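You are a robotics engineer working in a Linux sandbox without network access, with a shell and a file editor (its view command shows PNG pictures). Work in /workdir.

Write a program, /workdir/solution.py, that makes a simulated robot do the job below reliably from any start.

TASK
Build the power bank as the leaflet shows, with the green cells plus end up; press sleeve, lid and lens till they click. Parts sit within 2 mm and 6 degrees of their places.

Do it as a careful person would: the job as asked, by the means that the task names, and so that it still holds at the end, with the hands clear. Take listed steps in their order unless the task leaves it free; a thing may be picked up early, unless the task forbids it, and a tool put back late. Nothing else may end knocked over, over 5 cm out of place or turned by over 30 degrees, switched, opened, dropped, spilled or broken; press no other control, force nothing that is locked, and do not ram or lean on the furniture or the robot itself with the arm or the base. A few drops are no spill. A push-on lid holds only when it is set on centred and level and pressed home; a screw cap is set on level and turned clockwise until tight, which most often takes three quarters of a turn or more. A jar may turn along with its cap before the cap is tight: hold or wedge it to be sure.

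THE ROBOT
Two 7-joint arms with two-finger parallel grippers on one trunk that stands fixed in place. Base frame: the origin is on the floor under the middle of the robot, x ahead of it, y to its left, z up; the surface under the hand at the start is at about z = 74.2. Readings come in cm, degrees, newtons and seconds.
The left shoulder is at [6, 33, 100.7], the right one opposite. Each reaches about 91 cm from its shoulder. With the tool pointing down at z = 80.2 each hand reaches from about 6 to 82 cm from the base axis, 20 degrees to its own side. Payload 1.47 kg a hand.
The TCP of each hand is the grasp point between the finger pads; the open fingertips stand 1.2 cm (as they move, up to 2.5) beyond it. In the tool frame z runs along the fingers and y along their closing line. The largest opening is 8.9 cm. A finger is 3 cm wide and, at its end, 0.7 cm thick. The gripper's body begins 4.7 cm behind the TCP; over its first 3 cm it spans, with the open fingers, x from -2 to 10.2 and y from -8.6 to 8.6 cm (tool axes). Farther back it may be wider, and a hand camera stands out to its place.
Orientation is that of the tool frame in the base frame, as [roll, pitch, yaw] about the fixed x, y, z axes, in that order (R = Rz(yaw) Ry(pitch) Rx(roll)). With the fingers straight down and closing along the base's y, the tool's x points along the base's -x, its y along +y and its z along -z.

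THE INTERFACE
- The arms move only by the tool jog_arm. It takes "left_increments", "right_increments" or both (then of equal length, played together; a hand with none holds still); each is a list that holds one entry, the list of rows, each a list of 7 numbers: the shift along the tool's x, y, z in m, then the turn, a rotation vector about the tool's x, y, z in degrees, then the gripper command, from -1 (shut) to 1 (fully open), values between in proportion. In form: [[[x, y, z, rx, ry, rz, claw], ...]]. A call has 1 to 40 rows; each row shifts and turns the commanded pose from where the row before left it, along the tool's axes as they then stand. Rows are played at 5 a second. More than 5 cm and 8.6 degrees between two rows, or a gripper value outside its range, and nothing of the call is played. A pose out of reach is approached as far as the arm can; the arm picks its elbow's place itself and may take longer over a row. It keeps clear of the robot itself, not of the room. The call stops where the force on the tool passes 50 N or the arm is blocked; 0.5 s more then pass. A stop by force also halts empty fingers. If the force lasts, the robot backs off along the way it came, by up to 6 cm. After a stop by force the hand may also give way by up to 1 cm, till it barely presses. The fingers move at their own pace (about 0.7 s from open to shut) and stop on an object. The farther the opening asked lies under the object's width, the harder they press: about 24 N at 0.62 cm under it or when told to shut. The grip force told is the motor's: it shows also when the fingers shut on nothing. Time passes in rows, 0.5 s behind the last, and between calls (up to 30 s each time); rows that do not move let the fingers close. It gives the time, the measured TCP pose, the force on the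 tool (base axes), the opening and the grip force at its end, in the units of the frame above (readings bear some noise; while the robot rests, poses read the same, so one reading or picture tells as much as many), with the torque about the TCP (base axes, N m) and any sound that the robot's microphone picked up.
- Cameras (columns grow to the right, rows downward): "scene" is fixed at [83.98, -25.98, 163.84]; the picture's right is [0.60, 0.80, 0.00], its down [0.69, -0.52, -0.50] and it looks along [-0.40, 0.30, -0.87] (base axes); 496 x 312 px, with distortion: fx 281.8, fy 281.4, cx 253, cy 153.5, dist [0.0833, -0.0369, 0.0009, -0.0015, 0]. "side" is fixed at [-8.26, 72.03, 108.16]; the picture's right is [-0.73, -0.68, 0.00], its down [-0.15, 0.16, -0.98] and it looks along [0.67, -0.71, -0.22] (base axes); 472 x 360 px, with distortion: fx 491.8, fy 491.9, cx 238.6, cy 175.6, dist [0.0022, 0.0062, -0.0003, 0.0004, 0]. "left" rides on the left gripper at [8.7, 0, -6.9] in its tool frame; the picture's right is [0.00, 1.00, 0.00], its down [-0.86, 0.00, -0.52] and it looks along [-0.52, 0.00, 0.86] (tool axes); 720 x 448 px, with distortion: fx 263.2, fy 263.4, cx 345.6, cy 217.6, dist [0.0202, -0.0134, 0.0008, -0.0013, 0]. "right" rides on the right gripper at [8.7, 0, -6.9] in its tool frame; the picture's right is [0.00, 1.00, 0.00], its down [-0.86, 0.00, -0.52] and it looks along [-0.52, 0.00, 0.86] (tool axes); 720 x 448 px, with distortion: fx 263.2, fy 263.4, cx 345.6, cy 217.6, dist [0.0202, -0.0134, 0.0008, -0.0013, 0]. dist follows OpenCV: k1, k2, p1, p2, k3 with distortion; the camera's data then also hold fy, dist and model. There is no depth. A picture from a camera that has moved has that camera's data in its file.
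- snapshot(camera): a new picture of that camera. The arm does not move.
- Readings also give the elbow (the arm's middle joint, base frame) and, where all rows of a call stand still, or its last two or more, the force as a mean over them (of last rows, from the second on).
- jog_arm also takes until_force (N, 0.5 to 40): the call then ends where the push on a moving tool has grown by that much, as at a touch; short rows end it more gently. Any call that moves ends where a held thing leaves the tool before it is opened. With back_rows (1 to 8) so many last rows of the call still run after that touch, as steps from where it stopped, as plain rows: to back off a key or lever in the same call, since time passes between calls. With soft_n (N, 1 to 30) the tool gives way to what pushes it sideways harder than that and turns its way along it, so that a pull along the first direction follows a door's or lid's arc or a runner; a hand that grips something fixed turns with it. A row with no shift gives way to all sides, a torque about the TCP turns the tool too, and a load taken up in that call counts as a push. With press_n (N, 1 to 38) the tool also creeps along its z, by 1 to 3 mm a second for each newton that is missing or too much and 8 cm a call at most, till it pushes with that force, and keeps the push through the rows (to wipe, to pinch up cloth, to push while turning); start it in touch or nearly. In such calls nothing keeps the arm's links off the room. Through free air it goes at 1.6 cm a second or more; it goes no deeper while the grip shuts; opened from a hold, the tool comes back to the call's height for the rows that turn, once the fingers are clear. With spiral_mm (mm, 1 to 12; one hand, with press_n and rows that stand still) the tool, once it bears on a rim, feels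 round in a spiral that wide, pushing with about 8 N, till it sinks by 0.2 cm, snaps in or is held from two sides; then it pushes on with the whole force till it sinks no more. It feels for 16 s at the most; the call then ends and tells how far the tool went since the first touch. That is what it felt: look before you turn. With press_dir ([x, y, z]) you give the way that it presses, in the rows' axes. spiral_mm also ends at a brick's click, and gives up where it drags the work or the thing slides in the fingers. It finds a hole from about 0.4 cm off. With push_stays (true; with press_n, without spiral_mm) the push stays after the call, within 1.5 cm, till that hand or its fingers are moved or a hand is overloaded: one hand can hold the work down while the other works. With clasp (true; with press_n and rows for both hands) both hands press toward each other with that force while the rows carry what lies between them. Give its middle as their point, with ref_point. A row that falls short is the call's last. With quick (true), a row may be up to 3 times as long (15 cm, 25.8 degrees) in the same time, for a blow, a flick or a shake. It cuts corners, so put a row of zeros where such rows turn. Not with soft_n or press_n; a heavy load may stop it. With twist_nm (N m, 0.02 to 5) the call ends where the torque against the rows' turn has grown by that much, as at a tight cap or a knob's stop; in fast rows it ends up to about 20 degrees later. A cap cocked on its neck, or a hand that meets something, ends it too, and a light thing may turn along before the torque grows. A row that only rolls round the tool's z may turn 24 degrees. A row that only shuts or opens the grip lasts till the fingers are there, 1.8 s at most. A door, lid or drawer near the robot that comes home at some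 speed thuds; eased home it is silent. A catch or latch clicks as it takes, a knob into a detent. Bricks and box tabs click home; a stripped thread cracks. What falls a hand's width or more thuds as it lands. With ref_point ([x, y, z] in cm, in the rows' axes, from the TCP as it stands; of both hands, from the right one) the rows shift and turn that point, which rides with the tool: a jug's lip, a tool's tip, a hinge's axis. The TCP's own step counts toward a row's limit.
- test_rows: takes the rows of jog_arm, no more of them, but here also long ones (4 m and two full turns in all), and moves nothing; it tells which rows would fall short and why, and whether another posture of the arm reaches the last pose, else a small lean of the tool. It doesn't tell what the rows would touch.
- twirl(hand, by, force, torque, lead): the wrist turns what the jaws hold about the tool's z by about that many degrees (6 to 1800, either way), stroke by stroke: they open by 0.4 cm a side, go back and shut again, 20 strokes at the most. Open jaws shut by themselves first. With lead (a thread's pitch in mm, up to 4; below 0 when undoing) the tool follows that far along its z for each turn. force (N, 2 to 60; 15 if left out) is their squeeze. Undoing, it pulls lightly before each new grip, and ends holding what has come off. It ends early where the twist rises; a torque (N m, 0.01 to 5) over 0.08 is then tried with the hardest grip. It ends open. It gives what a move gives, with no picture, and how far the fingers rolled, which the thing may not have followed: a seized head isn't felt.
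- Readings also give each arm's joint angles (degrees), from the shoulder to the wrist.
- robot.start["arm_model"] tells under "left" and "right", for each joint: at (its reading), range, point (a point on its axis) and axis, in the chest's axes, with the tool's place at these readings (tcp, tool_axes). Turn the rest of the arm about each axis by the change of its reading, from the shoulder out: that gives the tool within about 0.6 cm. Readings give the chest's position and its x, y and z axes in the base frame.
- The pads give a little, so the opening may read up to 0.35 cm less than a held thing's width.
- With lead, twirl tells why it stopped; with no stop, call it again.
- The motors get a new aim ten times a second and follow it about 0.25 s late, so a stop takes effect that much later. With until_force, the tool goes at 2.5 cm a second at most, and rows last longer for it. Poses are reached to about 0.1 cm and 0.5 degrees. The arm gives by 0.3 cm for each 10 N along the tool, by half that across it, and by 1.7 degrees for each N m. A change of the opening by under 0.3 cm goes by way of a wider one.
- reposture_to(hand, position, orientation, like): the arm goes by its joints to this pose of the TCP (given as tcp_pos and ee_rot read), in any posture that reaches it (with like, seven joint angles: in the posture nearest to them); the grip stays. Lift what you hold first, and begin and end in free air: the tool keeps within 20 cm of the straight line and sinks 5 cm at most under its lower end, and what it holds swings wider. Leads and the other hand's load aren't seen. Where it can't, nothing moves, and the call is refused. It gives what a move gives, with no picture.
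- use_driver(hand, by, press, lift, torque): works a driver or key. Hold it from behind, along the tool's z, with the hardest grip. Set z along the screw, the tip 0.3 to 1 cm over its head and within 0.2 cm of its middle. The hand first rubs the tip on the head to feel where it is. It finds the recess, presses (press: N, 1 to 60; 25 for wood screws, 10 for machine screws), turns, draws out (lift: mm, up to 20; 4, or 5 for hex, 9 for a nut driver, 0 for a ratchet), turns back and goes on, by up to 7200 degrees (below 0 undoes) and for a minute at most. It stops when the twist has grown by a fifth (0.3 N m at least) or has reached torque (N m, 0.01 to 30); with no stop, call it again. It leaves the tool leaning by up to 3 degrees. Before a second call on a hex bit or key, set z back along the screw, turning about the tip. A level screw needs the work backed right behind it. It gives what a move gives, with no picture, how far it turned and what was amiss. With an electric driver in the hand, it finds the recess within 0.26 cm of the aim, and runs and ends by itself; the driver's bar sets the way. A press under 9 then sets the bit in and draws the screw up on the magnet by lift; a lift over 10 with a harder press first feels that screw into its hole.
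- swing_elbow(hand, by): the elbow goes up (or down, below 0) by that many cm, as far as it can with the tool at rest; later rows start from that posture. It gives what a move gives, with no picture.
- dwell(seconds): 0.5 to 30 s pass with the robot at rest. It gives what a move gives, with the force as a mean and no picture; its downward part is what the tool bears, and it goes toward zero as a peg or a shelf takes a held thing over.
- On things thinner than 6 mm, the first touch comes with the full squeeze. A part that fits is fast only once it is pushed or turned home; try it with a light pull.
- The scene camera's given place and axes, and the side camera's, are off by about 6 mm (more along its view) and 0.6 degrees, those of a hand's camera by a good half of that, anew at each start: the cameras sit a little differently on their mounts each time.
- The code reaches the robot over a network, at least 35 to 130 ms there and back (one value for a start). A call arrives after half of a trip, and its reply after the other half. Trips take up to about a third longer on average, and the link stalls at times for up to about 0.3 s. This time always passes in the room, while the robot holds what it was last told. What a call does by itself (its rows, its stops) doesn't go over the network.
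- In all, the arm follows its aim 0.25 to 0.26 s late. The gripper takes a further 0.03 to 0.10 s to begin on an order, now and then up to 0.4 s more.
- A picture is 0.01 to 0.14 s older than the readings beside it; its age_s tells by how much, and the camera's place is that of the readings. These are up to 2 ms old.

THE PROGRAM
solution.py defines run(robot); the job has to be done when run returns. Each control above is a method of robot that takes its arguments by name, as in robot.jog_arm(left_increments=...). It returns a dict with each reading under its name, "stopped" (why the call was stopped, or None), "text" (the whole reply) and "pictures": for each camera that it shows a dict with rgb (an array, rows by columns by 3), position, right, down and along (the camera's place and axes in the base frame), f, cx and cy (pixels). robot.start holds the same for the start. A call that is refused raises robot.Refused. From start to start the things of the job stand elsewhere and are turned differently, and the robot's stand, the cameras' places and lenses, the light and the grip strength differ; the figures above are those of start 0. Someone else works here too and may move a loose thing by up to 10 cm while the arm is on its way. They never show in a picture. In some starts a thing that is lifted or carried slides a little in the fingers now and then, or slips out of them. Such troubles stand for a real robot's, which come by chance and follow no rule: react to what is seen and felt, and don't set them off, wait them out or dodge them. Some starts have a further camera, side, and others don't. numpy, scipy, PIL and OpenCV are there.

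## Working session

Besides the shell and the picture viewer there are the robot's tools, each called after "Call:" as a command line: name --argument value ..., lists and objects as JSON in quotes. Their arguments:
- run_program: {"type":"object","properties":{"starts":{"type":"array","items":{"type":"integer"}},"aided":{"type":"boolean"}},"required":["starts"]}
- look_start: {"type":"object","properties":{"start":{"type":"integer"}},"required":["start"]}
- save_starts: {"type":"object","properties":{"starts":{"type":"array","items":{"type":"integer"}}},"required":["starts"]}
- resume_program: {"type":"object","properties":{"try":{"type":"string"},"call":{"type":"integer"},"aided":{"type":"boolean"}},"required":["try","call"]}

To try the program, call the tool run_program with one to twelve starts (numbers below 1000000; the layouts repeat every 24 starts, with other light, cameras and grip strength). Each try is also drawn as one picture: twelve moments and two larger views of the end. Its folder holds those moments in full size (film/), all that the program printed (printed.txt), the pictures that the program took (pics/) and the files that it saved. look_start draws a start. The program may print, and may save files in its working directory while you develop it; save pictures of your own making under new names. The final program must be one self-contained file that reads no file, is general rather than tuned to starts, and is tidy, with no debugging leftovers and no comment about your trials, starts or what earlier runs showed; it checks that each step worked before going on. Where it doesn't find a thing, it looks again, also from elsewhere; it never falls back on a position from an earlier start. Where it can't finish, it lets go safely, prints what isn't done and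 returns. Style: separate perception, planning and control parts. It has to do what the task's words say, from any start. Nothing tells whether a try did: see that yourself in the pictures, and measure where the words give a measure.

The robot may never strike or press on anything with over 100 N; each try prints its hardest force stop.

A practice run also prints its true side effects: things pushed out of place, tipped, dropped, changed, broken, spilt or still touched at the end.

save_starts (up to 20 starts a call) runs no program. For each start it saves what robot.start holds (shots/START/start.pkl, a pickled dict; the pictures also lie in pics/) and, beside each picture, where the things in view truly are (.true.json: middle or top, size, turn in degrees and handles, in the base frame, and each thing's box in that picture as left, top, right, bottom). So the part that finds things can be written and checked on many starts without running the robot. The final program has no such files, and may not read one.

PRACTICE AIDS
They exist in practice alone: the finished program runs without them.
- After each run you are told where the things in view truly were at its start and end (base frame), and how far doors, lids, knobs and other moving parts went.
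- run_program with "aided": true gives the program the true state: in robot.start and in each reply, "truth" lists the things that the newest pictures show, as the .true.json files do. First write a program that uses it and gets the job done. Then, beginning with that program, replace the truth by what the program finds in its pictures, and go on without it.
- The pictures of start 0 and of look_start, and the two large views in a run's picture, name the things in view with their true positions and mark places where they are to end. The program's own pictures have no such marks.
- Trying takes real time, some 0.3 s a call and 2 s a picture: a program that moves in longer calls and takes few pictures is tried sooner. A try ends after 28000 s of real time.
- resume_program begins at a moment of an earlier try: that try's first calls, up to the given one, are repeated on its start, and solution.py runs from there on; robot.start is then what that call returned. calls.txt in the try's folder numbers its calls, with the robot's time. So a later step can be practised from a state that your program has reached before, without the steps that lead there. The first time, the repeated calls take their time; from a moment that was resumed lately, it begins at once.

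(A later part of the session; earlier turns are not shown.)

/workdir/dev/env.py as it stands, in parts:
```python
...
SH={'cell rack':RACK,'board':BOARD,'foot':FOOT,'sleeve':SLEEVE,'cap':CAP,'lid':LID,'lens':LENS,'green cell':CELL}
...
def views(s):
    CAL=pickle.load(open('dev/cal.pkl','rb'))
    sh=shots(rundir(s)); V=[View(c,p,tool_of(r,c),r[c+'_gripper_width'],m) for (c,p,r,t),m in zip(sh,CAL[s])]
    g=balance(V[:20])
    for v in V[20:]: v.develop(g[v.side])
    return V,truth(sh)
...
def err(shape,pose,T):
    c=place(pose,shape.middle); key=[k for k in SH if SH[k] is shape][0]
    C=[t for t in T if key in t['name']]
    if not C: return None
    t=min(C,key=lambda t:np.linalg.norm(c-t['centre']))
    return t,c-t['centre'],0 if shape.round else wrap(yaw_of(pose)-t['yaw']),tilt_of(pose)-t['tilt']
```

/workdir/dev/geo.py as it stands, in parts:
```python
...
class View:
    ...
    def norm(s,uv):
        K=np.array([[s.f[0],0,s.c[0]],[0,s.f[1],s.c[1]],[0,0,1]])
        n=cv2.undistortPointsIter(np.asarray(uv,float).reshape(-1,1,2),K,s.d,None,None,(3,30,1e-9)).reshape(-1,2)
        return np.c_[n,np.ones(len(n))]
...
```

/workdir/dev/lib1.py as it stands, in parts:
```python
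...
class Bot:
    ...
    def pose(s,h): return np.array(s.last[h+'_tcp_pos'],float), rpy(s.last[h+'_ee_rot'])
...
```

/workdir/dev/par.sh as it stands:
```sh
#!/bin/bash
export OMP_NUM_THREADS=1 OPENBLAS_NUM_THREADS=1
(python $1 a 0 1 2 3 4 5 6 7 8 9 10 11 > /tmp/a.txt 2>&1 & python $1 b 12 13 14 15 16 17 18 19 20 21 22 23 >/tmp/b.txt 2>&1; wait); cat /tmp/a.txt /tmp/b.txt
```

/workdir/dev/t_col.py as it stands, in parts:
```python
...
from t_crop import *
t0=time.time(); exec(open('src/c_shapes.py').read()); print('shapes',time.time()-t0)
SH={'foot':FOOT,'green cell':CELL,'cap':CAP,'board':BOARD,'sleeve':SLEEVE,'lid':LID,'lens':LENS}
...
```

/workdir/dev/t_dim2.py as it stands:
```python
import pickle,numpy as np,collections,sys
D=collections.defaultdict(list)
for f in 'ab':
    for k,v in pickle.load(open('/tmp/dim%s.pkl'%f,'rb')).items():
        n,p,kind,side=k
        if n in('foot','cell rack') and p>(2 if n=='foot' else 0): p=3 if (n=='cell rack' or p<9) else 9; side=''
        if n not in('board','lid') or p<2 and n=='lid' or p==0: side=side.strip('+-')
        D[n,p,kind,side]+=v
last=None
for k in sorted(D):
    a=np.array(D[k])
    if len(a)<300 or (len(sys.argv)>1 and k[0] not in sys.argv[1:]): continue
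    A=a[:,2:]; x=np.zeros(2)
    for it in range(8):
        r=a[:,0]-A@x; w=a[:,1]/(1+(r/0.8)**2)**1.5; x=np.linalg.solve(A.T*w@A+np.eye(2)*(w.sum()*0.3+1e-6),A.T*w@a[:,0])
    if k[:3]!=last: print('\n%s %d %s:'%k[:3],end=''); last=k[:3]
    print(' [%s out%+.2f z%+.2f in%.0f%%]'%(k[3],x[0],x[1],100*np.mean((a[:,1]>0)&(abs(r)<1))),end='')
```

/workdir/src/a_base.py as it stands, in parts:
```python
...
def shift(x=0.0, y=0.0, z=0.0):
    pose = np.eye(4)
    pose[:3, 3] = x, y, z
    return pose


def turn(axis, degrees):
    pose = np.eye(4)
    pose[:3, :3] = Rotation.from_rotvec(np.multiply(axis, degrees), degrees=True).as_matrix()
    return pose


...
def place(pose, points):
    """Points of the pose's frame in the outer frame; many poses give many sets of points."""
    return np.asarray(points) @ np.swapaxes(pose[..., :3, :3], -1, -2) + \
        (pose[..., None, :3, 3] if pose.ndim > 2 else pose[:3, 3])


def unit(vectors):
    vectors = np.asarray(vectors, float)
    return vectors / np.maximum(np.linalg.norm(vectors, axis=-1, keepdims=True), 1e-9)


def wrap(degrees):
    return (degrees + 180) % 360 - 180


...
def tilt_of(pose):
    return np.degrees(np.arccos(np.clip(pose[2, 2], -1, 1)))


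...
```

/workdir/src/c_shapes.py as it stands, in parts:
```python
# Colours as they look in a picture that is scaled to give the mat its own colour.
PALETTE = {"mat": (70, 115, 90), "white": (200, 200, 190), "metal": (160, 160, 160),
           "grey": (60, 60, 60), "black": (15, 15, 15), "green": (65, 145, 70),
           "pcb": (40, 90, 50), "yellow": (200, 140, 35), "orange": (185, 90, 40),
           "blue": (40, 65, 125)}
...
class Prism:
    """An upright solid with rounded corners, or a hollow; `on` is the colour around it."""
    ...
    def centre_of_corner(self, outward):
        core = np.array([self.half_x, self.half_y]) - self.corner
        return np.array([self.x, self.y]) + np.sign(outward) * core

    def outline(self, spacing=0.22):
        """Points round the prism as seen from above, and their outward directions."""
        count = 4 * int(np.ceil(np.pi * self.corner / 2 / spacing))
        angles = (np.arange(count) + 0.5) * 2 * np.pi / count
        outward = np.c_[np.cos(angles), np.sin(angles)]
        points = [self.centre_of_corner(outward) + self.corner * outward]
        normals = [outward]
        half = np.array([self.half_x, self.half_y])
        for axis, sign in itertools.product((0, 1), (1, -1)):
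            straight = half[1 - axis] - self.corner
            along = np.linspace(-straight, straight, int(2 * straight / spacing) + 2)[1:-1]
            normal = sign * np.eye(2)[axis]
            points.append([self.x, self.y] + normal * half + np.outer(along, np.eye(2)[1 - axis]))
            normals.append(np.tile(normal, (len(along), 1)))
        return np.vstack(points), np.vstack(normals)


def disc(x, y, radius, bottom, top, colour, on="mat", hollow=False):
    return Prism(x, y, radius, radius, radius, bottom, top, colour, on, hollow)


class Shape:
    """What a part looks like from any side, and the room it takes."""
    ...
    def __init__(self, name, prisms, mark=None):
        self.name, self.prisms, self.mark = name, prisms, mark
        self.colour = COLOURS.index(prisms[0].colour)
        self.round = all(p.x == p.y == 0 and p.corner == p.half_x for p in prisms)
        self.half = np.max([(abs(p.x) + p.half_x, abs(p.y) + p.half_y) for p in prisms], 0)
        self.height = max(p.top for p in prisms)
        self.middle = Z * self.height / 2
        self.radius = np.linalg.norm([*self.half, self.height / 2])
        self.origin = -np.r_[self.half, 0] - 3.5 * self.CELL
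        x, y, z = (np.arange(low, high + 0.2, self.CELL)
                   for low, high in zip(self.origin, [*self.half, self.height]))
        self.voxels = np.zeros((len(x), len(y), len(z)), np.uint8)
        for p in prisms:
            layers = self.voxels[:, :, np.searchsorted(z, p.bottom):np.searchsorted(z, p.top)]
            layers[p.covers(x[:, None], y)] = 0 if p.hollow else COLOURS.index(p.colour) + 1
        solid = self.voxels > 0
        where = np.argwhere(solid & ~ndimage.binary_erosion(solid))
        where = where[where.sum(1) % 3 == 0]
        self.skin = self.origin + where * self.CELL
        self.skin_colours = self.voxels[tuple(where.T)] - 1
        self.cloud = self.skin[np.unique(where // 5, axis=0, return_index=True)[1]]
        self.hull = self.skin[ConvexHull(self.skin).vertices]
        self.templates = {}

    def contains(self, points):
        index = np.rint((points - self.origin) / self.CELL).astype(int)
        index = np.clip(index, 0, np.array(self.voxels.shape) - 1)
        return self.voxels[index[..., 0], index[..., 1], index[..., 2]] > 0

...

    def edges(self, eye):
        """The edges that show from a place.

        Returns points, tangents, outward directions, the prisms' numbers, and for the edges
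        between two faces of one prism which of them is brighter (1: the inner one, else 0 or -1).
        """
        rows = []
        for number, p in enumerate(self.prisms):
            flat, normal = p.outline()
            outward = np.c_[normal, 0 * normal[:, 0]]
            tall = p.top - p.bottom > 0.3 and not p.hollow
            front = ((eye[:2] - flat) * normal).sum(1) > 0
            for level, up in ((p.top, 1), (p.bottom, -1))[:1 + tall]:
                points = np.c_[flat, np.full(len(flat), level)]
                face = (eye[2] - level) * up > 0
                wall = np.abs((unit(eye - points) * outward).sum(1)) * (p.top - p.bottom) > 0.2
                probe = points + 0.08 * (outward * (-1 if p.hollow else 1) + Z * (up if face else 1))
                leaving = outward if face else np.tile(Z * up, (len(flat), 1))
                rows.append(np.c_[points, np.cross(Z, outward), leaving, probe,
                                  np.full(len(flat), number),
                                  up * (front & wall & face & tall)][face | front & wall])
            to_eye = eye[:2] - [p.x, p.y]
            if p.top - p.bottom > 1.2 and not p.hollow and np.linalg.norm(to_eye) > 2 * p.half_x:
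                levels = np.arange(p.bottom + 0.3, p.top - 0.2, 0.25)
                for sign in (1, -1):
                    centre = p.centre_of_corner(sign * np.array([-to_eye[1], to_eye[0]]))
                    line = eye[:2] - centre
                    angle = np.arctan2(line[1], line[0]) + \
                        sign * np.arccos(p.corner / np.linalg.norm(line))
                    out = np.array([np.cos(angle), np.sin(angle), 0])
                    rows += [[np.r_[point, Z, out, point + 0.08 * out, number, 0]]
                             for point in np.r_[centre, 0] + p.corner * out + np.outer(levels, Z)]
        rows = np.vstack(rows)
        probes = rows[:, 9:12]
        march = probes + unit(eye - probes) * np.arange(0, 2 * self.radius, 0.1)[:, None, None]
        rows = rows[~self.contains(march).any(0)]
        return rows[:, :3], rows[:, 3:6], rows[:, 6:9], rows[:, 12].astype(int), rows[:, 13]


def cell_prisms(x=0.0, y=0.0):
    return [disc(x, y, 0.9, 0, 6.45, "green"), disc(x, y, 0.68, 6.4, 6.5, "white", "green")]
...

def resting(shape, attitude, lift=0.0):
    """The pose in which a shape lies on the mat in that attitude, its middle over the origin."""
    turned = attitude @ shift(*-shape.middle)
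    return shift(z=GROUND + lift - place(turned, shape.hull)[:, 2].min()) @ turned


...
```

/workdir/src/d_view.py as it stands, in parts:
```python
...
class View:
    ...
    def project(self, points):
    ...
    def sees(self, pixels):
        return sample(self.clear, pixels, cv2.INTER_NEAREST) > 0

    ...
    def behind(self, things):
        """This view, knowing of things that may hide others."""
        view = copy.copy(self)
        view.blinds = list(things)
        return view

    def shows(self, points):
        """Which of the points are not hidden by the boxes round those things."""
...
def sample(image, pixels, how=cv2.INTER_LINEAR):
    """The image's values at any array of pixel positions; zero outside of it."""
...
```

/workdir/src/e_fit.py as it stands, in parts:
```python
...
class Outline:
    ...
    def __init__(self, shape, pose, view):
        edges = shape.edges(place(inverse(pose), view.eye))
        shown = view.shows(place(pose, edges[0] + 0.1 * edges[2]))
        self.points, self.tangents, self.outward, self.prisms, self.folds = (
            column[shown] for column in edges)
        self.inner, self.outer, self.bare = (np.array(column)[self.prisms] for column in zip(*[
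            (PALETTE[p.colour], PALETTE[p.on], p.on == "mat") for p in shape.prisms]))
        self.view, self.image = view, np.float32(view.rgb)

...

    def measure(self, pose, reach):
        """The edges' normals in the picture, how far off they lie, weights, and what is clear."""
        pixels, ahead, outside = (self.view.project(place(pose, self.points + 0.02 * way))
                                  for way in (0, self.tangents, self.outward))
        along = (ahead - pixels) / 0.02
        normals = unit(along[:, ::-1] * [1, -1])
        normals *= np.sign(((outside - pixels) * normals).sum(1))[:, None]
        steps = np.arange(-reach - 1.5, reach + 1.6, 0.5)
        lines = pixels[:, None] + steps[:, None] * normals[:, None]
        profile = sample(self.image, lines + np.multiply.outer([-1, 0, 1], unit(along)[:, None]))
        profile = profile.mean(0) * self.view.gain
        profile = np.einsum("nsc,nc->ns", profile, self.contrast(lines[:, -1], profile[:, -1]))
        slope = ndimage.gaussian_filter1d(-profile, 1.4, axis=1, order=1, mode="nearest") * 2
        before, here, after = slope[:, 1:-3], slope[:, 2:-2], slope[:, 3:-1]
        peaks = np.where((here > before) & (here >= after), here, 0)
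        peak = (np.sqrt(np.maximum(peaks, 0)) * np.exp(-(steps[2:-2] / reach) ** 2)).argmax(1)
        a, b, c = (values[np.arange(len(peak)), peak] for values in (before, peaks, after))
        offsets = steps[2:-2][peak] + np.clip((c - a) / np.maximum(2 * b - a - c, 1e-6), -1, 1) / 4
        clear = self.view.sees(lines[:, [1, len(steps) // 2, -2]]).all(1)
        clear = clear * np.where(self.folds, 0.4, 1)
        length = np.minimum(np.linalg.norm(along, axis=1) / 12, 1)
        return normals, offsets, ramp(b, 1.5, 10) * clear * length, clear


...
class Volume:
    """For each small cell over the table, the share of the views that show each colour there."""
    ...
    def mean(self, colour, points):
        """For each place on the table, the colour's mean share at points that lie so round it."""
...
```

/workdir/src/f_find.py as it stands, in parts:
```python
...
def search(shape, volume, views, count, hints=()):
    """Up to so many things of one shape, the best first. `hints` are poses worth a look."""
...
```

View /workdir/dev/m.png

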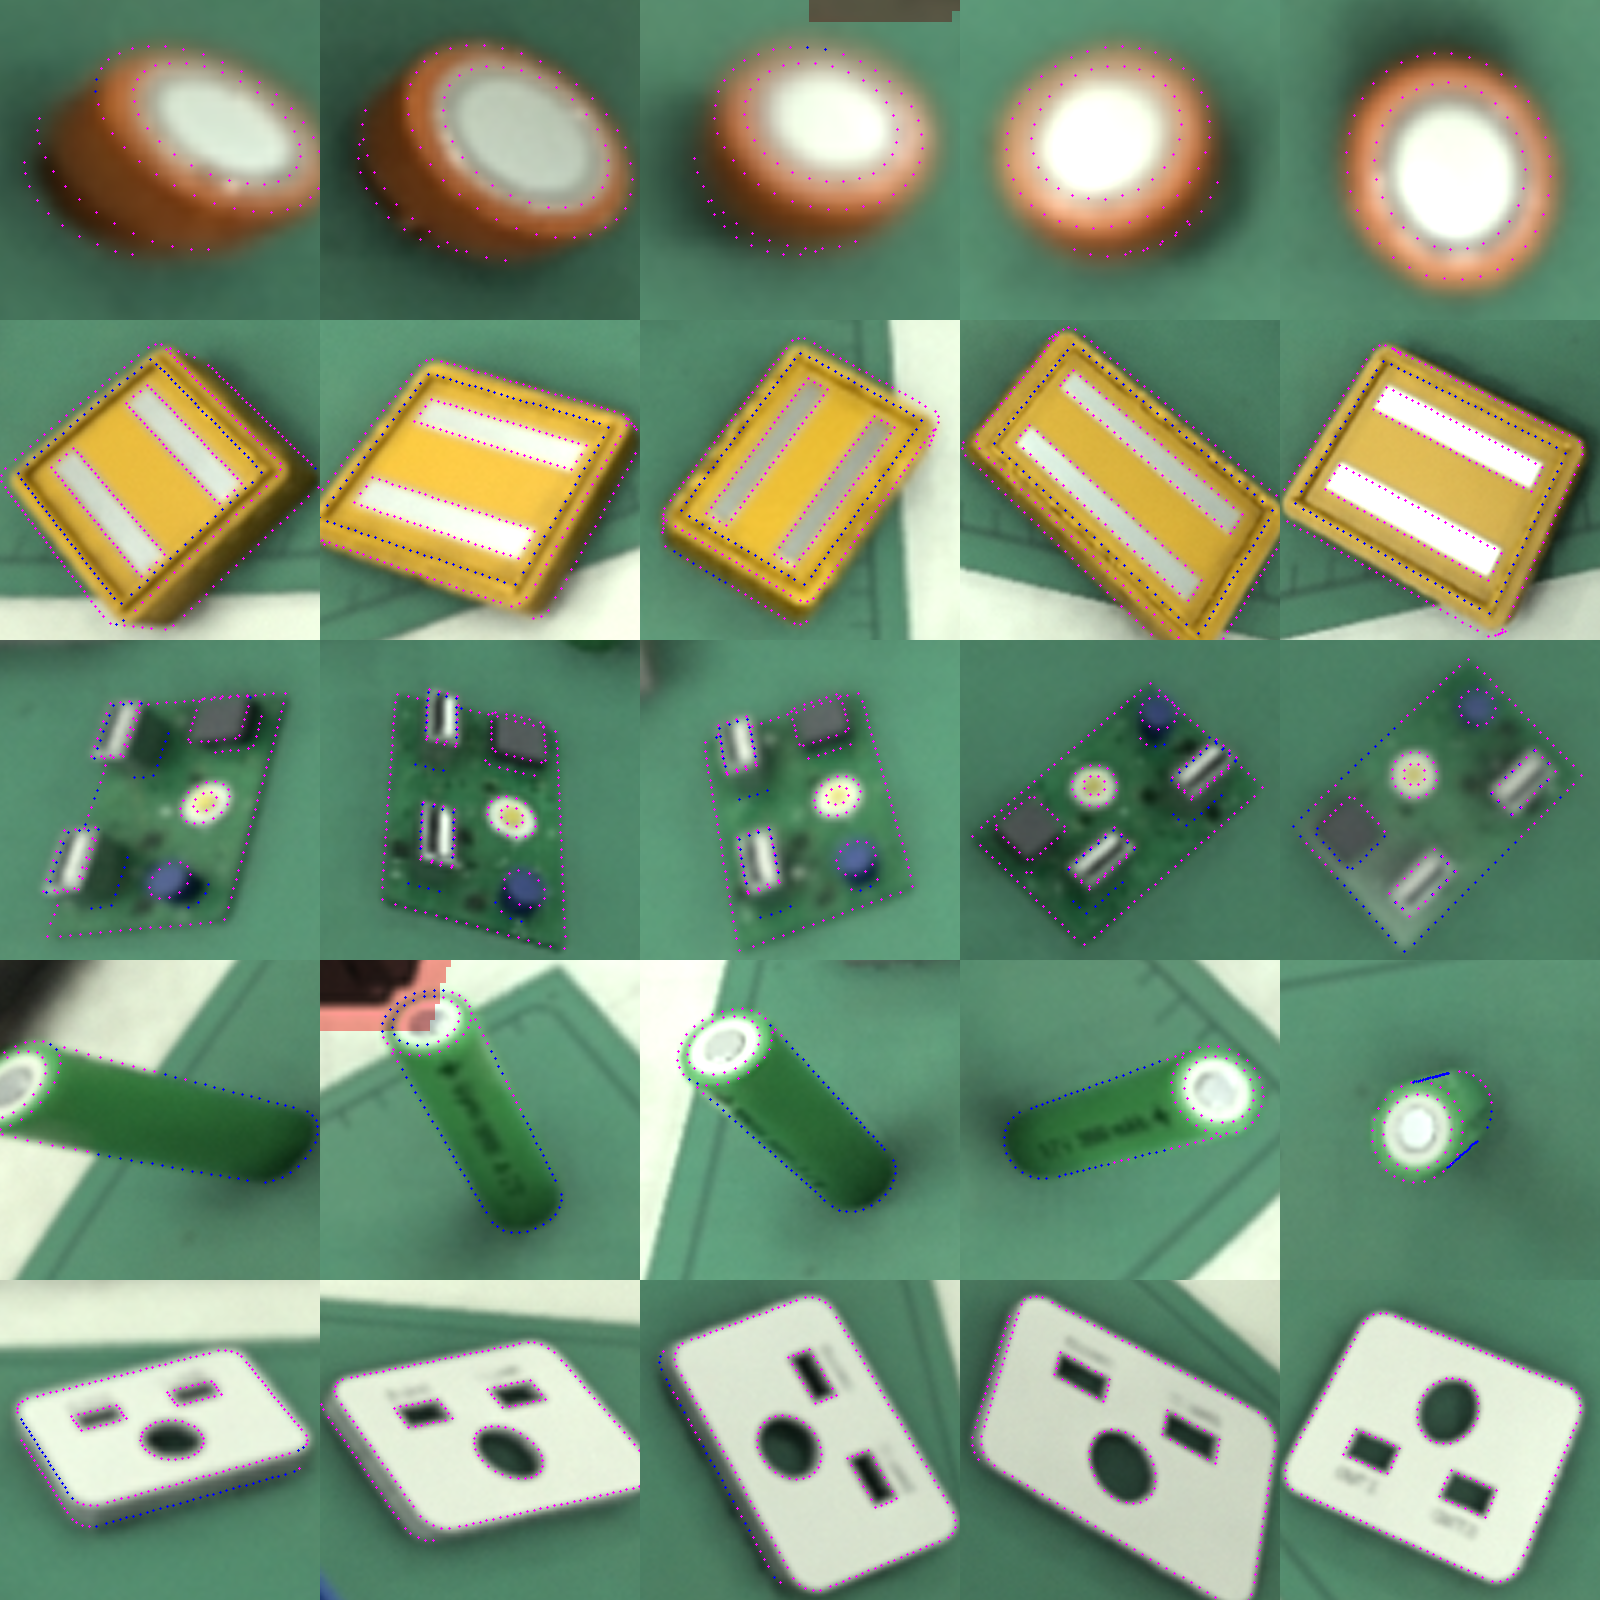

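```bash
cd /workdir; python - <<'E'
s=open('src/c_shapes.py').read()
a=s.index('    def edges(self'); b=s.index('def resting')
s=s[:a]+'''    def edges(self, eye):
        """The edges that show from a place.

        Returns points, tangents, outward directions, the normals of the faces within, the
        prisms' numbers, and whether the prism's own wall shows beyond the edge.
        """
        rows = []
        for number, p in enumerate(self.prisms):
            if p.colour == p.on:
                continue
            flat, normal = p.outline()
            outward = np.c_[normal, 0 * normal[:, 0]]
            tall = p.top - p.bottom > 0.3 and not p.hollow
            front = ((eye[:2] - flat) * normal).sum(1) > 0
            for level, up in ((p.top, Z), (p.bottom, -Z))[:1 + tall]:
                points = np.c_[flat, np.full(len(flat), level)]
                face, axial = (eye - points[0]) @ up > 0, np.tile(up, (len(flat), 1))
                wall = np.abs((unit(eye - points) * outward).sum(1)) * (p.top - p.bottom) > 0.2
                probes = points + 0.08 * (outward * (-1 if p.hollow else 1) + (up if face else Z))
                rows.append(np.c_[points, np.cross(Z, outward), outward if face else axial,
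                                  axial if face else outward, probes, np.full(len(flat), number),
                                  front & wall & face & tall][face | front & wall])
            to_eye = eye[:2] - [p.x, p.y]
            if p.top - p.bottom > 1.2 and not p.hollow and np.linalg.norm(to_eye) > 2 * p.half_x:
                levels = np.arange(p.bottom + 0.3, p.top - 0.2, 0.25)
                for sign in (1, -1):
                    centre = p.centre_of_corner(sign * np.array([-to_eye[1], to_eye[0]]))
                    line = eye[:2] - centre
                    angle = np.arctan2(line[1], line[0]) + \\
                        sign * np.arccos(p.corner / np.linalg.norm(line))
                    out = np.array([np.cos(angle), np.sin(angle), 0])
                    rows += [[np.r_[point, Z, out, out, point + 0.08 * out, number, 0]]
                             for point in np.r_[centre, 0] + p.corner * out + np.outer(levels, Z)]
        rows = np.vstack(rows)
        probes = rows[:, 12:15]
        march = probes + unit(eye - probes) * np.arange(0, 2 * self.radius, 0.1)[:, None, None]
        rows = rows[~self.contains(march).any(0)]
        return *np.split(rows[:, :12], 4, axis=1), rows[:, 15].astype(int), rows[:, 16] > 0


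def cell_prisms(x=0.0, y=0.0):
    return [disc(x, y, 0.9, 0, 6.45, "green"), disc(x, y, 0.68, 6.4, 6.47, "white", "green")]


HOLES = [(x, y) for y in (1.1, -1.1) for x in (-2.2, 0.0, 2.2)]
FOOT = Shape("foot", [Prism(0, 0, 3.5, 2.4, 0.45, 0, 3.6, "black"),
                      Prism(0, 0, 3.8, 2.7, 0.7, 0.1, 0.6, "black"),
                      Prism(0, 0, 3.45, 2.35, 0.45, 3.5, 3.6, "grey", "grey")]
             + [disc(x, y, 0.96, 0.75, 3.55, "black", "grey", True) for x, y in HOLES]
             + [disc(x, y, 0.49, 0.7, 0.85, "metal", "black") for x, y in HOLES],
             mark=(0, -2.4, 1.9))
CELL = Shape("green cell", cell_prisms())
CELL_PACK = Shape("cells", [prism for x, y in HOLES for prism in cell_prisms(x, y)])
CAP = Shape("cap", [Prism(0, 0, 3.5, 2.4, 0.45, 0, 1.1, "yellow"),
                    Prism(0, 0, 3.15, 2.15, 0.1, 1.1, 1.35, "yellow", "yellow"),
                    Prism(0, 0, 3.0, 2.0, 0.1, 1.1, 1.35, "yellow", "yellow", True)]
            + [Prism(0, y, 2.6, 0.35, 0.03, 1.05, 1.12, "metal", "yellow") for y in (-1.1, 1.1)])
BOARD = Shape("board", [Prism(0, 0, 2.93, 1.93, 0.2, 0, 0.1, "pcb"),
                        disc(0, 0.8, 0.52, 0.1, 0.27, "white", "pcb"),
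                        disc(0, 0.8, 0.22, 0.2, 0.29, "yellow", "white"),
                        Prism(-2.0, 0.89, 0.63, 0.63, 0.2, 0.1, 0.61, "grey", "pcb"),
                        disc(2.1, 0.9, 0.37, 0.1, 0.88, "blue", "pcb")]
              + [Prism(x, -1.03, 0.71, 0.37, 0.05, bottom, top, colour, "pcb")
                 for x in (-1.6, 1.6)
                 for bottom, top, colour in ((0.1, 1.2, "pcb"), (1.2, 1.29, "metal"))])
SLEEVE = Shape("sleeve", [Prism(0, 0, 3.8, 2.7, 0.7, 0, 7.7, "blue"),
                          Prism(0, 0, 3.54, 2.44, 0.5, 0, 7.7, "black", "blue", True)],
               mark=(0, -2.7, 1.2))
LID = Shape("lid", [Prism(0, 0, 3.82, 2.72, 0.72, 0.3, 1.0, "white"),
                    Prism(0, 0, 3.5, 2.4, 0.45, 0, 0.3, "white", "white"),
                    disc(0, 0.8, 0.9, 0, 1.0, "black", "white", True)]
            + [Prism(x, -1.0, 0.71, 0.36, 0.03, 0, 1.0, "black", "white", True)
               for x in (-1.6, 1.6)])
LENS = Shape("lens", [disc(0, 0, 1.2, 0.6, 1.4, "orange"), disc(0, 0, 0.88, 0, 0.6, "orange"),
                      disc(0, 0, 0.92, 1.35, 1.45, "metal", "orange")])

RACK_HOLES = [(x, y) for x in (-7.2, -2.4, 2.4, 7.2) for y in (-2.4, 2.4)]
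RACK = Shape("rack", [Prism(0, 0, 9.5, 4.6, 0.1, 0, 2.3, "white")]
             + [disc(x, y, 0.98, 0.5, 2.3, "grey", "white", True) for x, y in RACK_HOLES])


'''+s[b:]
s=s.replace('''            layers = self.voxels[:, :, np.searchsorted(z, p.bottom):np.searchsorted(z, p.top)]
''','''            layers = self.voxels[:, :, slice(*np.searchsorted(z, [p.bottom, p.top + p.hollow / 10]))]
''').replace("count = 4 * int(np.ceil(np.pi * self.corner / 2 / spacing))","count = 4 * int(np.pi * self.corner / 2 / spacing + 0.45)")
s=s.replace("angles = (np.arange(count) + 0.5) * 2 * np.pi / count","angles = (np.arange(count) + 0.5) * 2 * np.pi / max(count, 1)")
s=s.replace('"green": (65, 145, 70)','"green": (85, 185, 90)').replace('"pcb": (40, 90, 50)','"pcb": (42, 100, 58)')
s=s.replace("# Colours as they look in a picture","# Colours of faces that look up, in a picture")
open('src/c_shapes.py','w').write(s)
s=open('src/e_fit.py').read()
a=s.index('        self.points, self.tangents, self.outward'); b=s.index('    def measure(')
s=s[:a]+'''        self.points, self.tangents, self.outward, faces, self.prisms, self.folds = (
            column[shown] for column in edges)
        own, around, bare = (np.array(column)[self.prisms] for column in zip(*[
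            (PALETTE[p.colour], PALETTE[p.on], p.on == "mat") for p in shape.prisms]))
        within, beyond = (own * (0.55 + 0.45 * np.maximum(normals @ pose[2, :3], 0))[:, None]
                          for normals in (faces, self.outward))
        self.inner, self.outer = within, np.where(self.folds[:, None], beyond, around)
        self.bare, self.view, self.image = bare & ~self.folds, view, np.float32(view.rgb)

    def contrast(self, beyond, colours):
        """How the colour should change inward across each edge, given what lies beyond it."""
        other = self.bare & (sample(self.view.rates[..., 0], beyond) < 30) & \\
            (np.linalg.norm(colours - self.inner, axis=1) > 40)
        return unit(self.inner - np.where(other[:, None], colours, self.outer))

'''+s[b:]
open('src/e_fit.py','w').write(s)
E
sed -i "s/if n in('foot','cell rack') and p>(2 if n=='foot' else 0)/if n in('foot','cell rack') and p>(2 if n=='foot' else 0)/" dev/t_dim2.py
dev/par.sh dev/t_dim.py; python dev/t_dim2.py
```

```text
board 0 z0.10: [c out-0.04 z-0.02 in80%] [x out+0.01 z-0.02 in75%] [y out+0.01 z-0.04 in76%]
board 1 z0.27: [c out-0.01 z-0.01 in99%]
board 2 z0.29: [c out-0.01 z-0.02 in98%]
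board 3 z0.61: [+y out+0.08 z+0.01 in86%] [-x out+0.07 z-0.02 in86%] [c out+0.02 z-0.02 in93%]
board 4 z0.88: [c out-0.01 z+0.02 in94%]
board 4 z0.88f: [c out-0.03 z-0.03 in98%]
board 6 z1.29: [+y out+0.01 z-0.03 in94%] [-y out+0.01 z+0.01 in96%]
board 8 z1.29: [+y out-0.00 z-0.04 in94%] [-y out+0.01 z+0.02 in94%]
cap 0 z0.00: [c out-0.02 z+0.02 in94%] [x out+0.00 z+0.01 in87%] [y out-0.01 z+0.01 in93%]
cap 0 z1.10: [c out+0.01 z-0.02 in96%] [x out+0.02 z-0.04 in94%] [y out+0.02 z-0.03 in96%]
cap 0 z1.10f: [c out-0.00 z-0.07 in95%] [x out+0.01 z-0.04 in98%] [y out-0.00 z-0.08 in95%]
cap 3 z1.12: [x out+0.01 z-0.02 in91%] [y out+0.02 z-0.03 in97%]
cap 4 z1.12: [x out+0.01 z-0.03 in93%] [y out+0.02 z-0.03 in97%]
cell rack 0 v: [c out-0.01 z-0.00 in67%]
cell rack 0 z0.00: [x out+0.01 z+0.23 in79%] [y out-0.03 z+0.12 in77%]
cell rack 0 z2.30: [c out-0.02 z-0.00 in97%] [x out+0.02 z-0.00 in97%] [y out+0.02 z-0.00 in94%]
cell rack 0 z2.30f: [x out+0.03 z+0.00 in97%] [y out+0.02 z+0.01 in100%]
cell rack 3 z2.30: [ out-0.01 z-0.00 in89%]
foot 0 v: [c out+0.01 z-0.00 in65%] [x out+0.02 z+0.00 in62%] [y out+0.01 z-0.00 in61%]
foot 0 z3.60: [c out-0.00 z+0.01 in87%] [x out+0.00 z-0.00 in75%] [y out+0.01 z-0.02 in72%]
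foot 0 z3.60f: [c out+0.00 z+0.02 in70%] [x out+0.02 z+0.03 in86%] [y out-0.00 z-0.01 in84%]
foot 1 z0.10: [x out+0.03 z+0.10 in93%] [y out-0.04 z-0.00 in76%]
foot 1 z0.60: [c out+0.03 z-0.10 in90%] [x out+0.03 z-0.24 in88%] [y out+0.02 z-0.17 in78%]
foot 1 z0.60f: [x out-0.01 z+0.13 in82%] [y out-0.08 z+0.02 in63%]
foot 3 z3.55: [ out-0.00 z-0.02 in85%]
foot 9 z0.85: [ out-0.01 z+0.02 in96%]
green cell 0 v: [ out-0.04 z-0.00 in50%]
green cell 0 z0.00: [ out+0.01 z+0.07 in77%]
green cell 0 z6.45: [ out-0.02 z-0.05 in48%]
green cell 0 z6.45f: [ out-0.13 z+0.08 in50%]
green cell 1 z6.47: [ out-0.01 z-0.02 in96%]
lens 0 z0.60: [ out-0.05 z-0.03 in78%]
lens 0 z1.40: [ out+0.03 z+0.01 in96%]
lens 0 z1.40f: [ out-0.03 z+0.02 in89%]
lens 1 z0.00: [ out-0.06 z-0.07 in75%]
lens 2 z1.45: [ out+0.05 z-0.05 in69%]
lid 0 z0.30: [c out-0.08 z-0.03 in60%] [x out-0.23 z-0.25 in52%] [y out-0.12 z-0.12 in65%]
lid 0 z1.00: [c out-0.01 z+0.00 in98%] [x out+0.01 z-0.01 in97%] [y out+0.01 z-0.01 in99%]
lid 0 z1.00f: [c out+0.00 z+0.03 in93%] [x out+0.04 z+0.06 in90%] [y out-0.01 z-0.00 in96%]
lid 2 z1.00: [+x out-0.00 z-0.01 in98%] [+y out-0.00 z-0.01 in98%] [-x out-0.00 z-0.02 in97%] [-y out-0.00 z-0.02 in98%] [c out-0.00 z-0.01 in98%]
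lid 3 z1.00: [+x out+0.00 z-0.01 in97%] [+y out-0.00 z-0.00 in98%] [-x out+0.00 z-0.01 in98%] [-y out-0.00 z-0.02 in99%]
lid 4 z1.00: [+x out+0.00 z+0.00 in98%] [+y out-0.00 z-0.00 in98%] [-x out+0.00 z-0.00 in98%] [-y out-0.01 z-0.02 in98%]
sleeve 0 v: [c out-0.03 z+0.00 in68%] [x out-0.03 z-0.00 in24%] [y out+0.01 z-0.00 in45%]
sleeve 0 z0.00: [c out-0.01 z+0.02 in88%] [x out+0.01 z+0.00 in74%] [y out+0.01 z+0.03 in68%]
sleeve 0 z7.70: [c out-0.00 z-0.02 in71%] [x out+0.00 z-0.01 in70%] [y out+0.02 z-0.04 in72%]
sleeve 0 z7.70f: [c out+0.01 z+0.02 in80%] [x out+0.01 z+0.00 in81%] [y out+0.01 z-0.01 in86%]
sleeve 1 z7.70: [c out+0.00 z+0.02 in91%] [x out-0.00 z+0.02 in89%] [y out-0.00 z+0.02 in92%]
```

```bash
cd /workdir; python - <<'E'
s=open('src/e_fit.py').read()
s=s.replace('''        """How the colour should change inward across each edge, given what lies beyond it."""
''','''        """How the colour should change inward across each edge, given what lies beyond it.

        A change of hue counts for more than one of brightness, which a shadow also makes.
        """
''').replace('''        return unit(self.inner - np.where(other[:, None], colours, self.outer))
''','''        outer = np.where(other[:, None], colours, self.outer)
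        change, brighter = self.inner - outer, unit(outer)
        return unit(change - 0.8 * brighter * (change * brighter).sum(1, keepdims=True))
''')
open('src/e_fit.py','w').write(s)
s=open('src/c_shapes.py').read()
s=s.replace('Prism(0, 0, 3.8, 2.7, 0.7, 0.1, 0.6, "black")','Prism(0, 0, 3.8, 2.7, 0.7, 0.12, 0.45, "black")').replace('0, 1.1, "yellow"),','0, 1.08, "yellow"),').replace('1.05, 1.12, "metal"','1.0, 1.1, "metal"').replace("0.1, 1.1, 1.35,","0.1, 1.08, 1.35,")
open('src/c_shapes.py','w').write(s)
E
dev/par.sh dev/t_dim.py; python dev/t_dim2.py
```

```text
board 0 z0.10: [c out-0.04 z-0.02 in78%] [x out+0.00 z-0.02 in71%] [y out+0.00 z-0.04 in75%]
board 1 z0.27: [c out-0.01 z-0.01 in99%]
board 2 z0.29: [c out-0.01 z-0.00 in99%]
board 3 z0.61: [+y out-0.05 z+0.06 in92%] [-x out-0.06 z+0.04 in90%] [c out-0.12 z+0.05 in86%]
board 4 z0.88: [c out-0.01 z+0.02 in95%]
board 4 z0.88f: [c out-0.03 z-0.02 in98%]
board 6 z1.29: [+y out+0.01 z-0.03 in95%] [-y out+0.01 z+0.01 in98%]
board 8 z1.29: [+y out+0.00 z-0.04 in95%] [-y out+0.01 z+0.02 in95%]
cap 0 z0.00: [c out-0.06 z-0.04 in94%] [x out-0.05 z-0.05 in91%] [y out-0.07 z-0.08 in90%]
cap 0 z1.08: [c out+0.01 z-0.02 in96%] [x out+0.03 z-0.03 in94%] [y out+0.03 z-0.03 in96%]
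cap 0 z1.08f: [c out-0.00 z-0.05 in95%] [x out+0.01 z-0.02 in98%] [y out+0.00 z-0.07 in95%]
cap 3 z1.10: [x out+0.01 z-0.01 in90%] [y out+0.02 z-0.02 in97%]
cap 4 z1.10: [x out+0.01 z-0.02 in92%] [y out+0.02 z-0.02 in97%]
cell rack 0 v: [c out-0.01 z-0.00 in76%]
cell rack 0 z0.00: [x out+0.01 z+0.15 in84%] [y out-0.02 z+0.08 in82%]
cell rack 0 z2.30: [c out-0.02 z-0.00 in97%] [x out+0.02 z-0.00 in97%] [y out+0.02 z-0.00 in94%]
cell rack 0 z2.30f: [x out+0.03 z+0.01 in97%] [y out+0.02 z+0.01 in100%]
cell rack 3 z2.30: [ out-0.01 z-0.00 in89%]
foot 0 v: [c out+0.01 z-0.00 in62%] [x out+0.02 z+0.00 in58%] [y out+0.01 z-0.00 in55%]
foot 0 z3.60: [c out-0.00 z+0.01 in87%] [x out+0.00 z+0.00 in76%] [y out+0.01 z-0.02 in72%]
foot 0 z3.60f: [c out+0.00 z+0.03 in71%] [x out+0.02 z+0.03 in86%] [y out-0.00 z-0.01 in84%]
foot 1 z0.45: [c out+0.03 z-0.08 in88%] [x out+0.02 z-0.23 in89%] [y out+0.01 z-0.20 in77%]
foot 3 z3.55: [ out-0.00 z-0.01 in85%]
foot 9 z0.85: [ out-0.01 z+0.02 in96%]
green cell 0 v: [ out-0.03 z-0.00 in67%]
green cell 0 z0.00: [ out-0.01 z+0.07 in88%]
green cell 0 z6.45: [ out+0.00 z-0.02 in94%]
green cell 0 z6.45f: [ out-0.12 z+0.08 in50%]
green cell 1 z6.47: [ out-0.02 z-0.02 in96%]
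lens 0 z0.60: [ out-0.14 z-0.19 in88%]
lens 0 z1.40: [ out+0.03 z+0.01 in96%]
lens 0 z1.40f: [ out-0.03 z+0.02 in90%]
lens 1 z0.00: [ out+0.02 z+0.12 in91%]
lens 2 z1.45: [ out+0.03 z-0.06 in66%]
lid 0 z0.30: [c out-0.08 z-0.04 in63%] [x out-0.23 z-0.24 in51%] [y out-0.13 z-0.13 in69%]
lid 0 z1.00: [c out-0.01 z+0.00 in98%] [x out+0.01 z-0.01 in97%] [y out+0.01 z-0.01 in99%]
lid 0 z1.00f: [c out+0.00 z+0.03 in93%] [x out+0.04 z+0.06 in90%] [y out-0.01 z-0.00 in96%]
lid 2 z1.00: [+x out-0.00 z-0.01 in98%] [+y out-0.00 z-0.01 in98%] [-x out-0.00 z-0.02 in97%] [-y out-0.00 z-0.02 in99%] [c out-0.00 z-0.01 in98%]
lid 3 z1.00: [+x out+0.00 z-0.01 in97%] [+y out-0.00 z-0.00 in98%] [-x out+0.00 z-0.01 in98%] [-y out-0.00 z-0.02 in99%]
lid 4 z1.00: [+x out+0.00 z+0.00 in98%] [+y out-0.00 z-0.00 in98%] [-x out+0.00 z-0.00 in98%] [-y out-0.01 z-0.02 in98%]
sleeve 0 v: [c out-0.03 z+0.00 in84%] [x out-0.02 z-0.00 in61%] [y out+0.01 z-0.00 in70%]
sleeve 0 z0.00: [c out-0.01 z+0.02 in94%] [x out+0.01 z+0.02 in89%] [y out+0.01 z+0.03 in79%]
sleeve 0 z7.70: [c out+0.00 z+0.01 in93%] [x out+0.02 z-0.00 in92%] [y out+0.02 z-0.01 in95%]
sleeve 0 z7.70f: [c out+0.01 z+0.02 in80%] [x out+0.01 z+0.00 in81%] [y out+0.01 z-0.01 in86%]
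sleeve 1 z7.70: [c out-0.00 z+0.01 in92%] [x out-0.00 z+0.01 in91%] [y out-0.00 z+0.02 in93%]
```

```bash
cd /workdir; python - <<'E'
s=open('src/c_shapes.py').read()
a=s.index("            for level, up in ((p.top, Z)"); b=s.index("            to_eye = eye[:2]")
s=s[:a]+'''            front &= tall
            for level, up in ((p.top, Z), (p.bottom, -Z))[:1 + tall]:
                points = np.c_[flat, np.full(len(flat), level)]
                face, axial = (eye - points[0]) @ up > 0, np.tile(up, (len(flat), 1))
                wall = (unit(eye - points) * outward).sum(1) * (p.top - p.bottom) > 0.2
                probes = points + 0.08 * (outward * (-1 if p.hollow else 1) + (up if face else Z))
                rows.append(np.c_[points, np.cross(Z, outward), outward if face else axial,
                                  axial if face else outward, probes, np.full(len(flat), number),
                                  front & face][~front | wall & (p.half_x > 1) if face else front])
'''+s[b:]
s=s.replace('''            front = ((eye[:2] - flat) * normal).sum(1) > 0
            front &= tall
''','''            front = (((eye[:2] - flat) * normal).sum(1) > 0) & tall
''')
s=s.replace('Prism(0, 0, 3.8, 2.7, 0.7, 0.12, 0.45, "black")','Prism(0, 0, 3.8, 2.7, 0.7, 0.1, 0.75, "black")').replace("disc(0, 0, 1.2, 0.6, 1.4, \"orange\"), disc(0, 0, 0.88, 0, 0.6,","disc(0, 0, 1.2, 0.6, 1.4, \"orange\"), disc(0, 0, 0.88, 0, 0.6,")
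open('src/c_shapes.py','w').write(s)
E
dev/par.sh dev/t_dim.py; python dev/t_dim2.py foot lens "green cell" cap lid
```

```text
cap 0 z0.00: [c out-0.05 z-0.02 in93%] [x out-0.03 z-0.01 in92%] [y out-0.04 z-0.03 in91%]
cap 0 z1.08: [c out-0.00 z+0.00 in97%] [x out+0.01 z+0.00 in96%] [y out+0.00 z+0.01 in97%]
cap 0 z1.08f: [c out-0.00 z-0.06 in95%] [x out+0.01 z-0.02 in98%] [y out+0.00 z-0.07 in95%]
cap 3 z1.10: [x out+0.01 z-0.02 in90%] [y out+0.02 z-0.02 in97%]
cap 4 z1.10: [x out+0.01 z-0.02 in93%] [y out+0.02 z-0.02 in97%]
foot 0 v: [c out+0.01 z-0.00 in65%] [x out+0.02 z+0.00 in62%] [y out+0.02 z-0.00 in59%]
foot 0 z3.60: [c out-0.01 z+0.01 in90%] [x out+0.00 z-0.00 in79%] [y out+0.01 z-0.02 in77%]
foot 0 z3.60f: [c out+0.01 z+0.02 in71%] [x out+0.02 z+0.03 in86%] [y out+0.00 z-0.01 in84%]
foot 1 z0.10: [c out-0.02 z+0.03 in96%] [x out-0.01 z+0.01 in96%] [y out-0.02 z+0.02 in80%]
foot 1 z0.75: [c out-0.01 z-0.04 in93%] [x out+0.00 z-0.01 in81%] [y out+0.01 z-0.00 in79%]
foot 1 z0.75f: [c out-0.11 z-0.14 in84%] [x out-0.07 z-0.10 in74%] [y out-0.09 z-0.13 in55%]
foot 3 z3.55: [ out-0.00 z-0.02 in85%]
foot 9 z0.85: [ out-0.01 z+0.01 in96%]
green cell 0 v: [ out-0.04 z-0.00 in67%]
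green cell 0 z0.00: [ out-0.01 z+0.07 in85%]
green cell 0 z6.45: [ out+0.00 z-0.01 in94%]
green cell 1 z6.47: [ out-0.02 z-0.02 in96%]
lens 0 z0.60: [ out-0.03 z+0.03 in87%]
lens 0 z1.40: [ out+0.01 z+0.05 in97%]
lens 0 z1.40f: [ out-0.03 z+0.02 in89%]
lens 1 z0.00: [ out+0.03 z+0.13 in91%]
lens 2 z1.45: [ out+0.03 z-0.08 in66%]
lid 0 z0.30: [c out-0.09 z-0.04 in73%] [x out-0.05 z+0.04 in73%] [y out-0.07 z-0.03 in74%]
lid 0 z1.00: [c out-0.02 z+0.01 in98%] [x out-0.00 z+0.01 in97%] [y out-0.00 z+0.00 in99%]
lid 0 z1.00f: [c out+0.01 z+0.02 in93%] [x out+0.03 z+0.04 in90%] [y out-0.01 z-0.01 in96%]
lid 2 z1.00: [+x out-0.00 z-0.02 in96%] [+y out-0.00 z-0.02 in96%] [-x out-0.00 z-0.03 in97%] [-y out-0.00 z-0.03 in98%] [c out-0.00 z-0.02 in97%]
lid 3 z1.00: [+x out+0.00 z-0.02 in97%] [+y out-0.00 z-0.01 in98%] [-x out+0.00 z-0.02 in98%] [-y out-0.00 z-0.03 in99%]
lid 4 z1.00: [+x out+0.00 z-0.01 in97%] [+y out-0.00 z-0.01 in99%] [-x out+0.00 z-0.02 in98%] [-y out-0.00 z-0.03 in98%]
```

```bash
cd /workdir; sed -i 's/disc(0, 0, 1.2, 0.6, 1.4, "orange")/disc(0, 0, 1.2, 0.6, 1.43, "orange")/; s/disc(0, 0, 0.92, 1.35, 1.45, "metal"/disc(0, 0, 0.93, 1.35, 1.44, "metal"/' src/c_shapes.py
cat >> src/f_find.py <<'E'


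def mark_shown(shape, pose, views):
    """Over 0 as far as the views show the white triangle on the front, under 0 as they don't."""
    patch = np.array([(0, 0, 0), (0.15, 0, 0), (-0.15, 0, 0), (0, 0, 0.15), (0, 0, -0.15)])
    points = place(pose, shape.mark + np.vstack([patch, patch + 1.7 * X, patch - 1.7 * X]))
    total = 0.0
    for view in views:
        sight = view.eye - points[0]
        pixels, facing = view.project(points), unit(sight) @ -pose[:3, 1]
        if facing > 0.2 and view.sees(pixels).all() and view.shows(points).all():
            red = sample(view.rgb, pixels)[:, 0].reshape(3, -1).mean(1) * view.gain[0] + 10
            total += np.clip(np.log(red[0] / red[1:].max()) - 0.35, -0.35, 0.35) * \
                facing * 900 / (sight @ sight)
    return total


def face_front(thing, views):
    """Turns the pose round if the mark is on its back. Returns how sure that is."""
    turned = thing.pose @ turn(Z, 180)
    lead = mark_shown(thing.shape, thing.pose, views) - mark_shown(thing.shape, turned, views)
    if lead < 0:
        thing.pose = turned
    return abs(lead)
E
cat > dev/t_find.py <<'E'
exec(open('dev/env.py').read())
R={}
for s in map(int,sys.argv[2:]):
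    V,T=views(s); t0=time.time(); vol=Volume(V[:20],(29,-46),(86,52)); out=[]; K=[]
    for n,sh in SH.items():
        cnt=6 if sh is CELL else 1; W=[v.behind(K) for v in V[:20]]
        F=search(sh,vol,W,cnt,[K[0].pose@shift(x,y,0.5) for x,y in RACK_HOLES] if sh is CELL else ()); K+=F[:cnt]; o=[]
        if sh.mark: o.append('m%.1f'%face_front(F[0],W))
        R[s,n]=[(f.pose,f.quality) for f in F]
        for i,f in enumerate(F):
            t,e,ey,et=err(sh,f.pose,T)
            if sh in (CAP,RACK): ey=wrap(2*ey)/2
            if sh is CELL: et=min(abs(et),abs(180-tilt_of(f.pose)-t['tilt']))
            ok=np.linalg.norm(e[:2])<0.17 and abs(e[2])<0.2 and abs(ey)<2.5 and abs(et)<4
            o.append('%02d'%(100*f.quality)+('' if ok and i<cnt else ('x' if i>=cnt and not ok else '!!%s y%.0f t%.0f'%(e,ey,et))))
        out.append(n[-4:]+' '+' '.join(o))
    print(s,'%.0fs'%(time.time()-t0),'|'.join(out),flush=True)
pickle.dump(R,open('/tmp/found%s.pkl'%sys.argv[1],'wb'))
E
dev/par.sh dev/t_find.py
```

```text
0 17s rack 86|oard 83|foot m0.7 94|eeve m0.4 94|cap 94|lid 95|lens 87!![-0.06  0.    0.08] y0 t7|cell 92 88 84 83 82 81
1 15s rack 91|oard 81|foot m0.5 91|eeve m0.3 89|cap 90|lid 89|lens 88|cell 92 92 87 86 85 85
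2 15s rack 84|oard 78|foot m1.2 94|eeve m1.1 94|cap 94|lid 82|lens 88|cell 93 90 88 83 83 79
3 12s rack 89|oard 78|foot m1.2 91|eeve m0.6 92|cap 94|lid 94|lens 87|cell 95 92 91 86 84 76
4 14s rack 87|oard 85|foot m0.8 92|eeve m0.7 90|cap 95|lid 85|lens 87|cell 93 92 87 85 85 78
5 17s rack 90|oard 66!![-0.06  0.09 -0.22] y-0 t-6 24x|foot m1.2 90|eeve m1.0 94|cap 89|lid 87|lens 84|cell 94 92 89 83 76 63!![-1.49 -0.27 -0.3 ] y0 t17 23x
6 18s rack 86|oard 74 26x|foot m1.1 91|eeve m1.1 59!![0.07 0.   0.2 ] y-93 t90 51x|cap 95|lid 96|lens 91|cell 87 85 84 84 79 70 23x
7 16s rack 88|oard 84|foot m1.0 91|eeve m0.2 91|cap 93|lid 94|lens 91|cell 93 89 87 87 85 79
8 14s rack 90|oard 83|foot m0.7 92|eeve m0.7 93|cap 92|lid 88|lens 91|cell 94 91 90 88 86 86
9 13s rack 89|oard 78|foot m0.6 91|eeve m0.6 91|cap 94|lid 90|lens 83|cell 93 90 89 86 85 79
10 13s rack 88|oard 82|foot m1.1 93|eeve m0.9 95|cap 94|lid 93|lens 90|cell 93 91 89 88 87 81
11 13s rack 86|oard 68 20x|foot m0.8 88|eeve m0.2 95|cap 93|lid 94|lens 83|cell 96 93 90 86 83 82
12 18s rack 86|oard 79|foot m1.1 89|eeve m0.7 96|cap 95|lid 91|lens 86|cell 94 92 87 87 83 83
13 15s rack 86|oard 82|foot m1.1 94|eeve m0.5 94|cap 89|lid 92|lens 87|cell 96 94 91 91 88 86
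14 15s rack 88|oard 82|foot m0.9 85|eeve m0.9 94|cap 87|lid 95|lens 87|cell 95 93 87 87 86 84
15 14s rack 90|oard 81|foot m0.8 78 55x|eeve m0.8 95|cap 93|lid 94|lens 88|cell 97 94 89 89 83 82
16 13s rack 88|oard 81|foot m1.2 94|eeve m0.9 95|cap 89|lid 94|lens 89|cell 94 90 88 86 82 82
17 14s rack 87|oard 88|foot m0.7 90|eeve m0.4 90|cap 92|lid 81 66x|lens 88|cell 91 91 88 86 84 82
18 14s rack 84|oard 80|foot m1.3 91|eeve m0.5 56!![ 1.1   0.09 -1.68] y-95 t96|cap 95|lid 93|lens 95|cell 95 95 87 85 81 79
19 14s rack 86|oard 84|foot m0.8 88|eeve m0.7 89|cap 91|lid 85|lens 89|cell 91 88 87 87 87 86
20 15s rack 91|oard 80|foot m0.8 91|eeve m0.9 93|cap 91|lid 91|lens 95|cell 93 93 91 88 88 85
21 12s rack 86|oard 75!![-0.01 -0.03 -0.24] y-1 t-4|foot m0.6 88|eeve m1.0 89|cap 96|lid 93|lens 95|cell 97 97 89 88 80 76
22 16s rack 89|oard 78|foot m0.9 95|eeve m0.8 94|cap 94|lid 93|lens 81!![-0.01 -0.04  0.2 ] y0 t6|cell 93 91 89 88 87 84
23 12s rack 90|oard 77|foot m1.1 87|eeve m0.9 97|cap 95|lid 96|lens 96|cell 95 89 87 86 85 79
```

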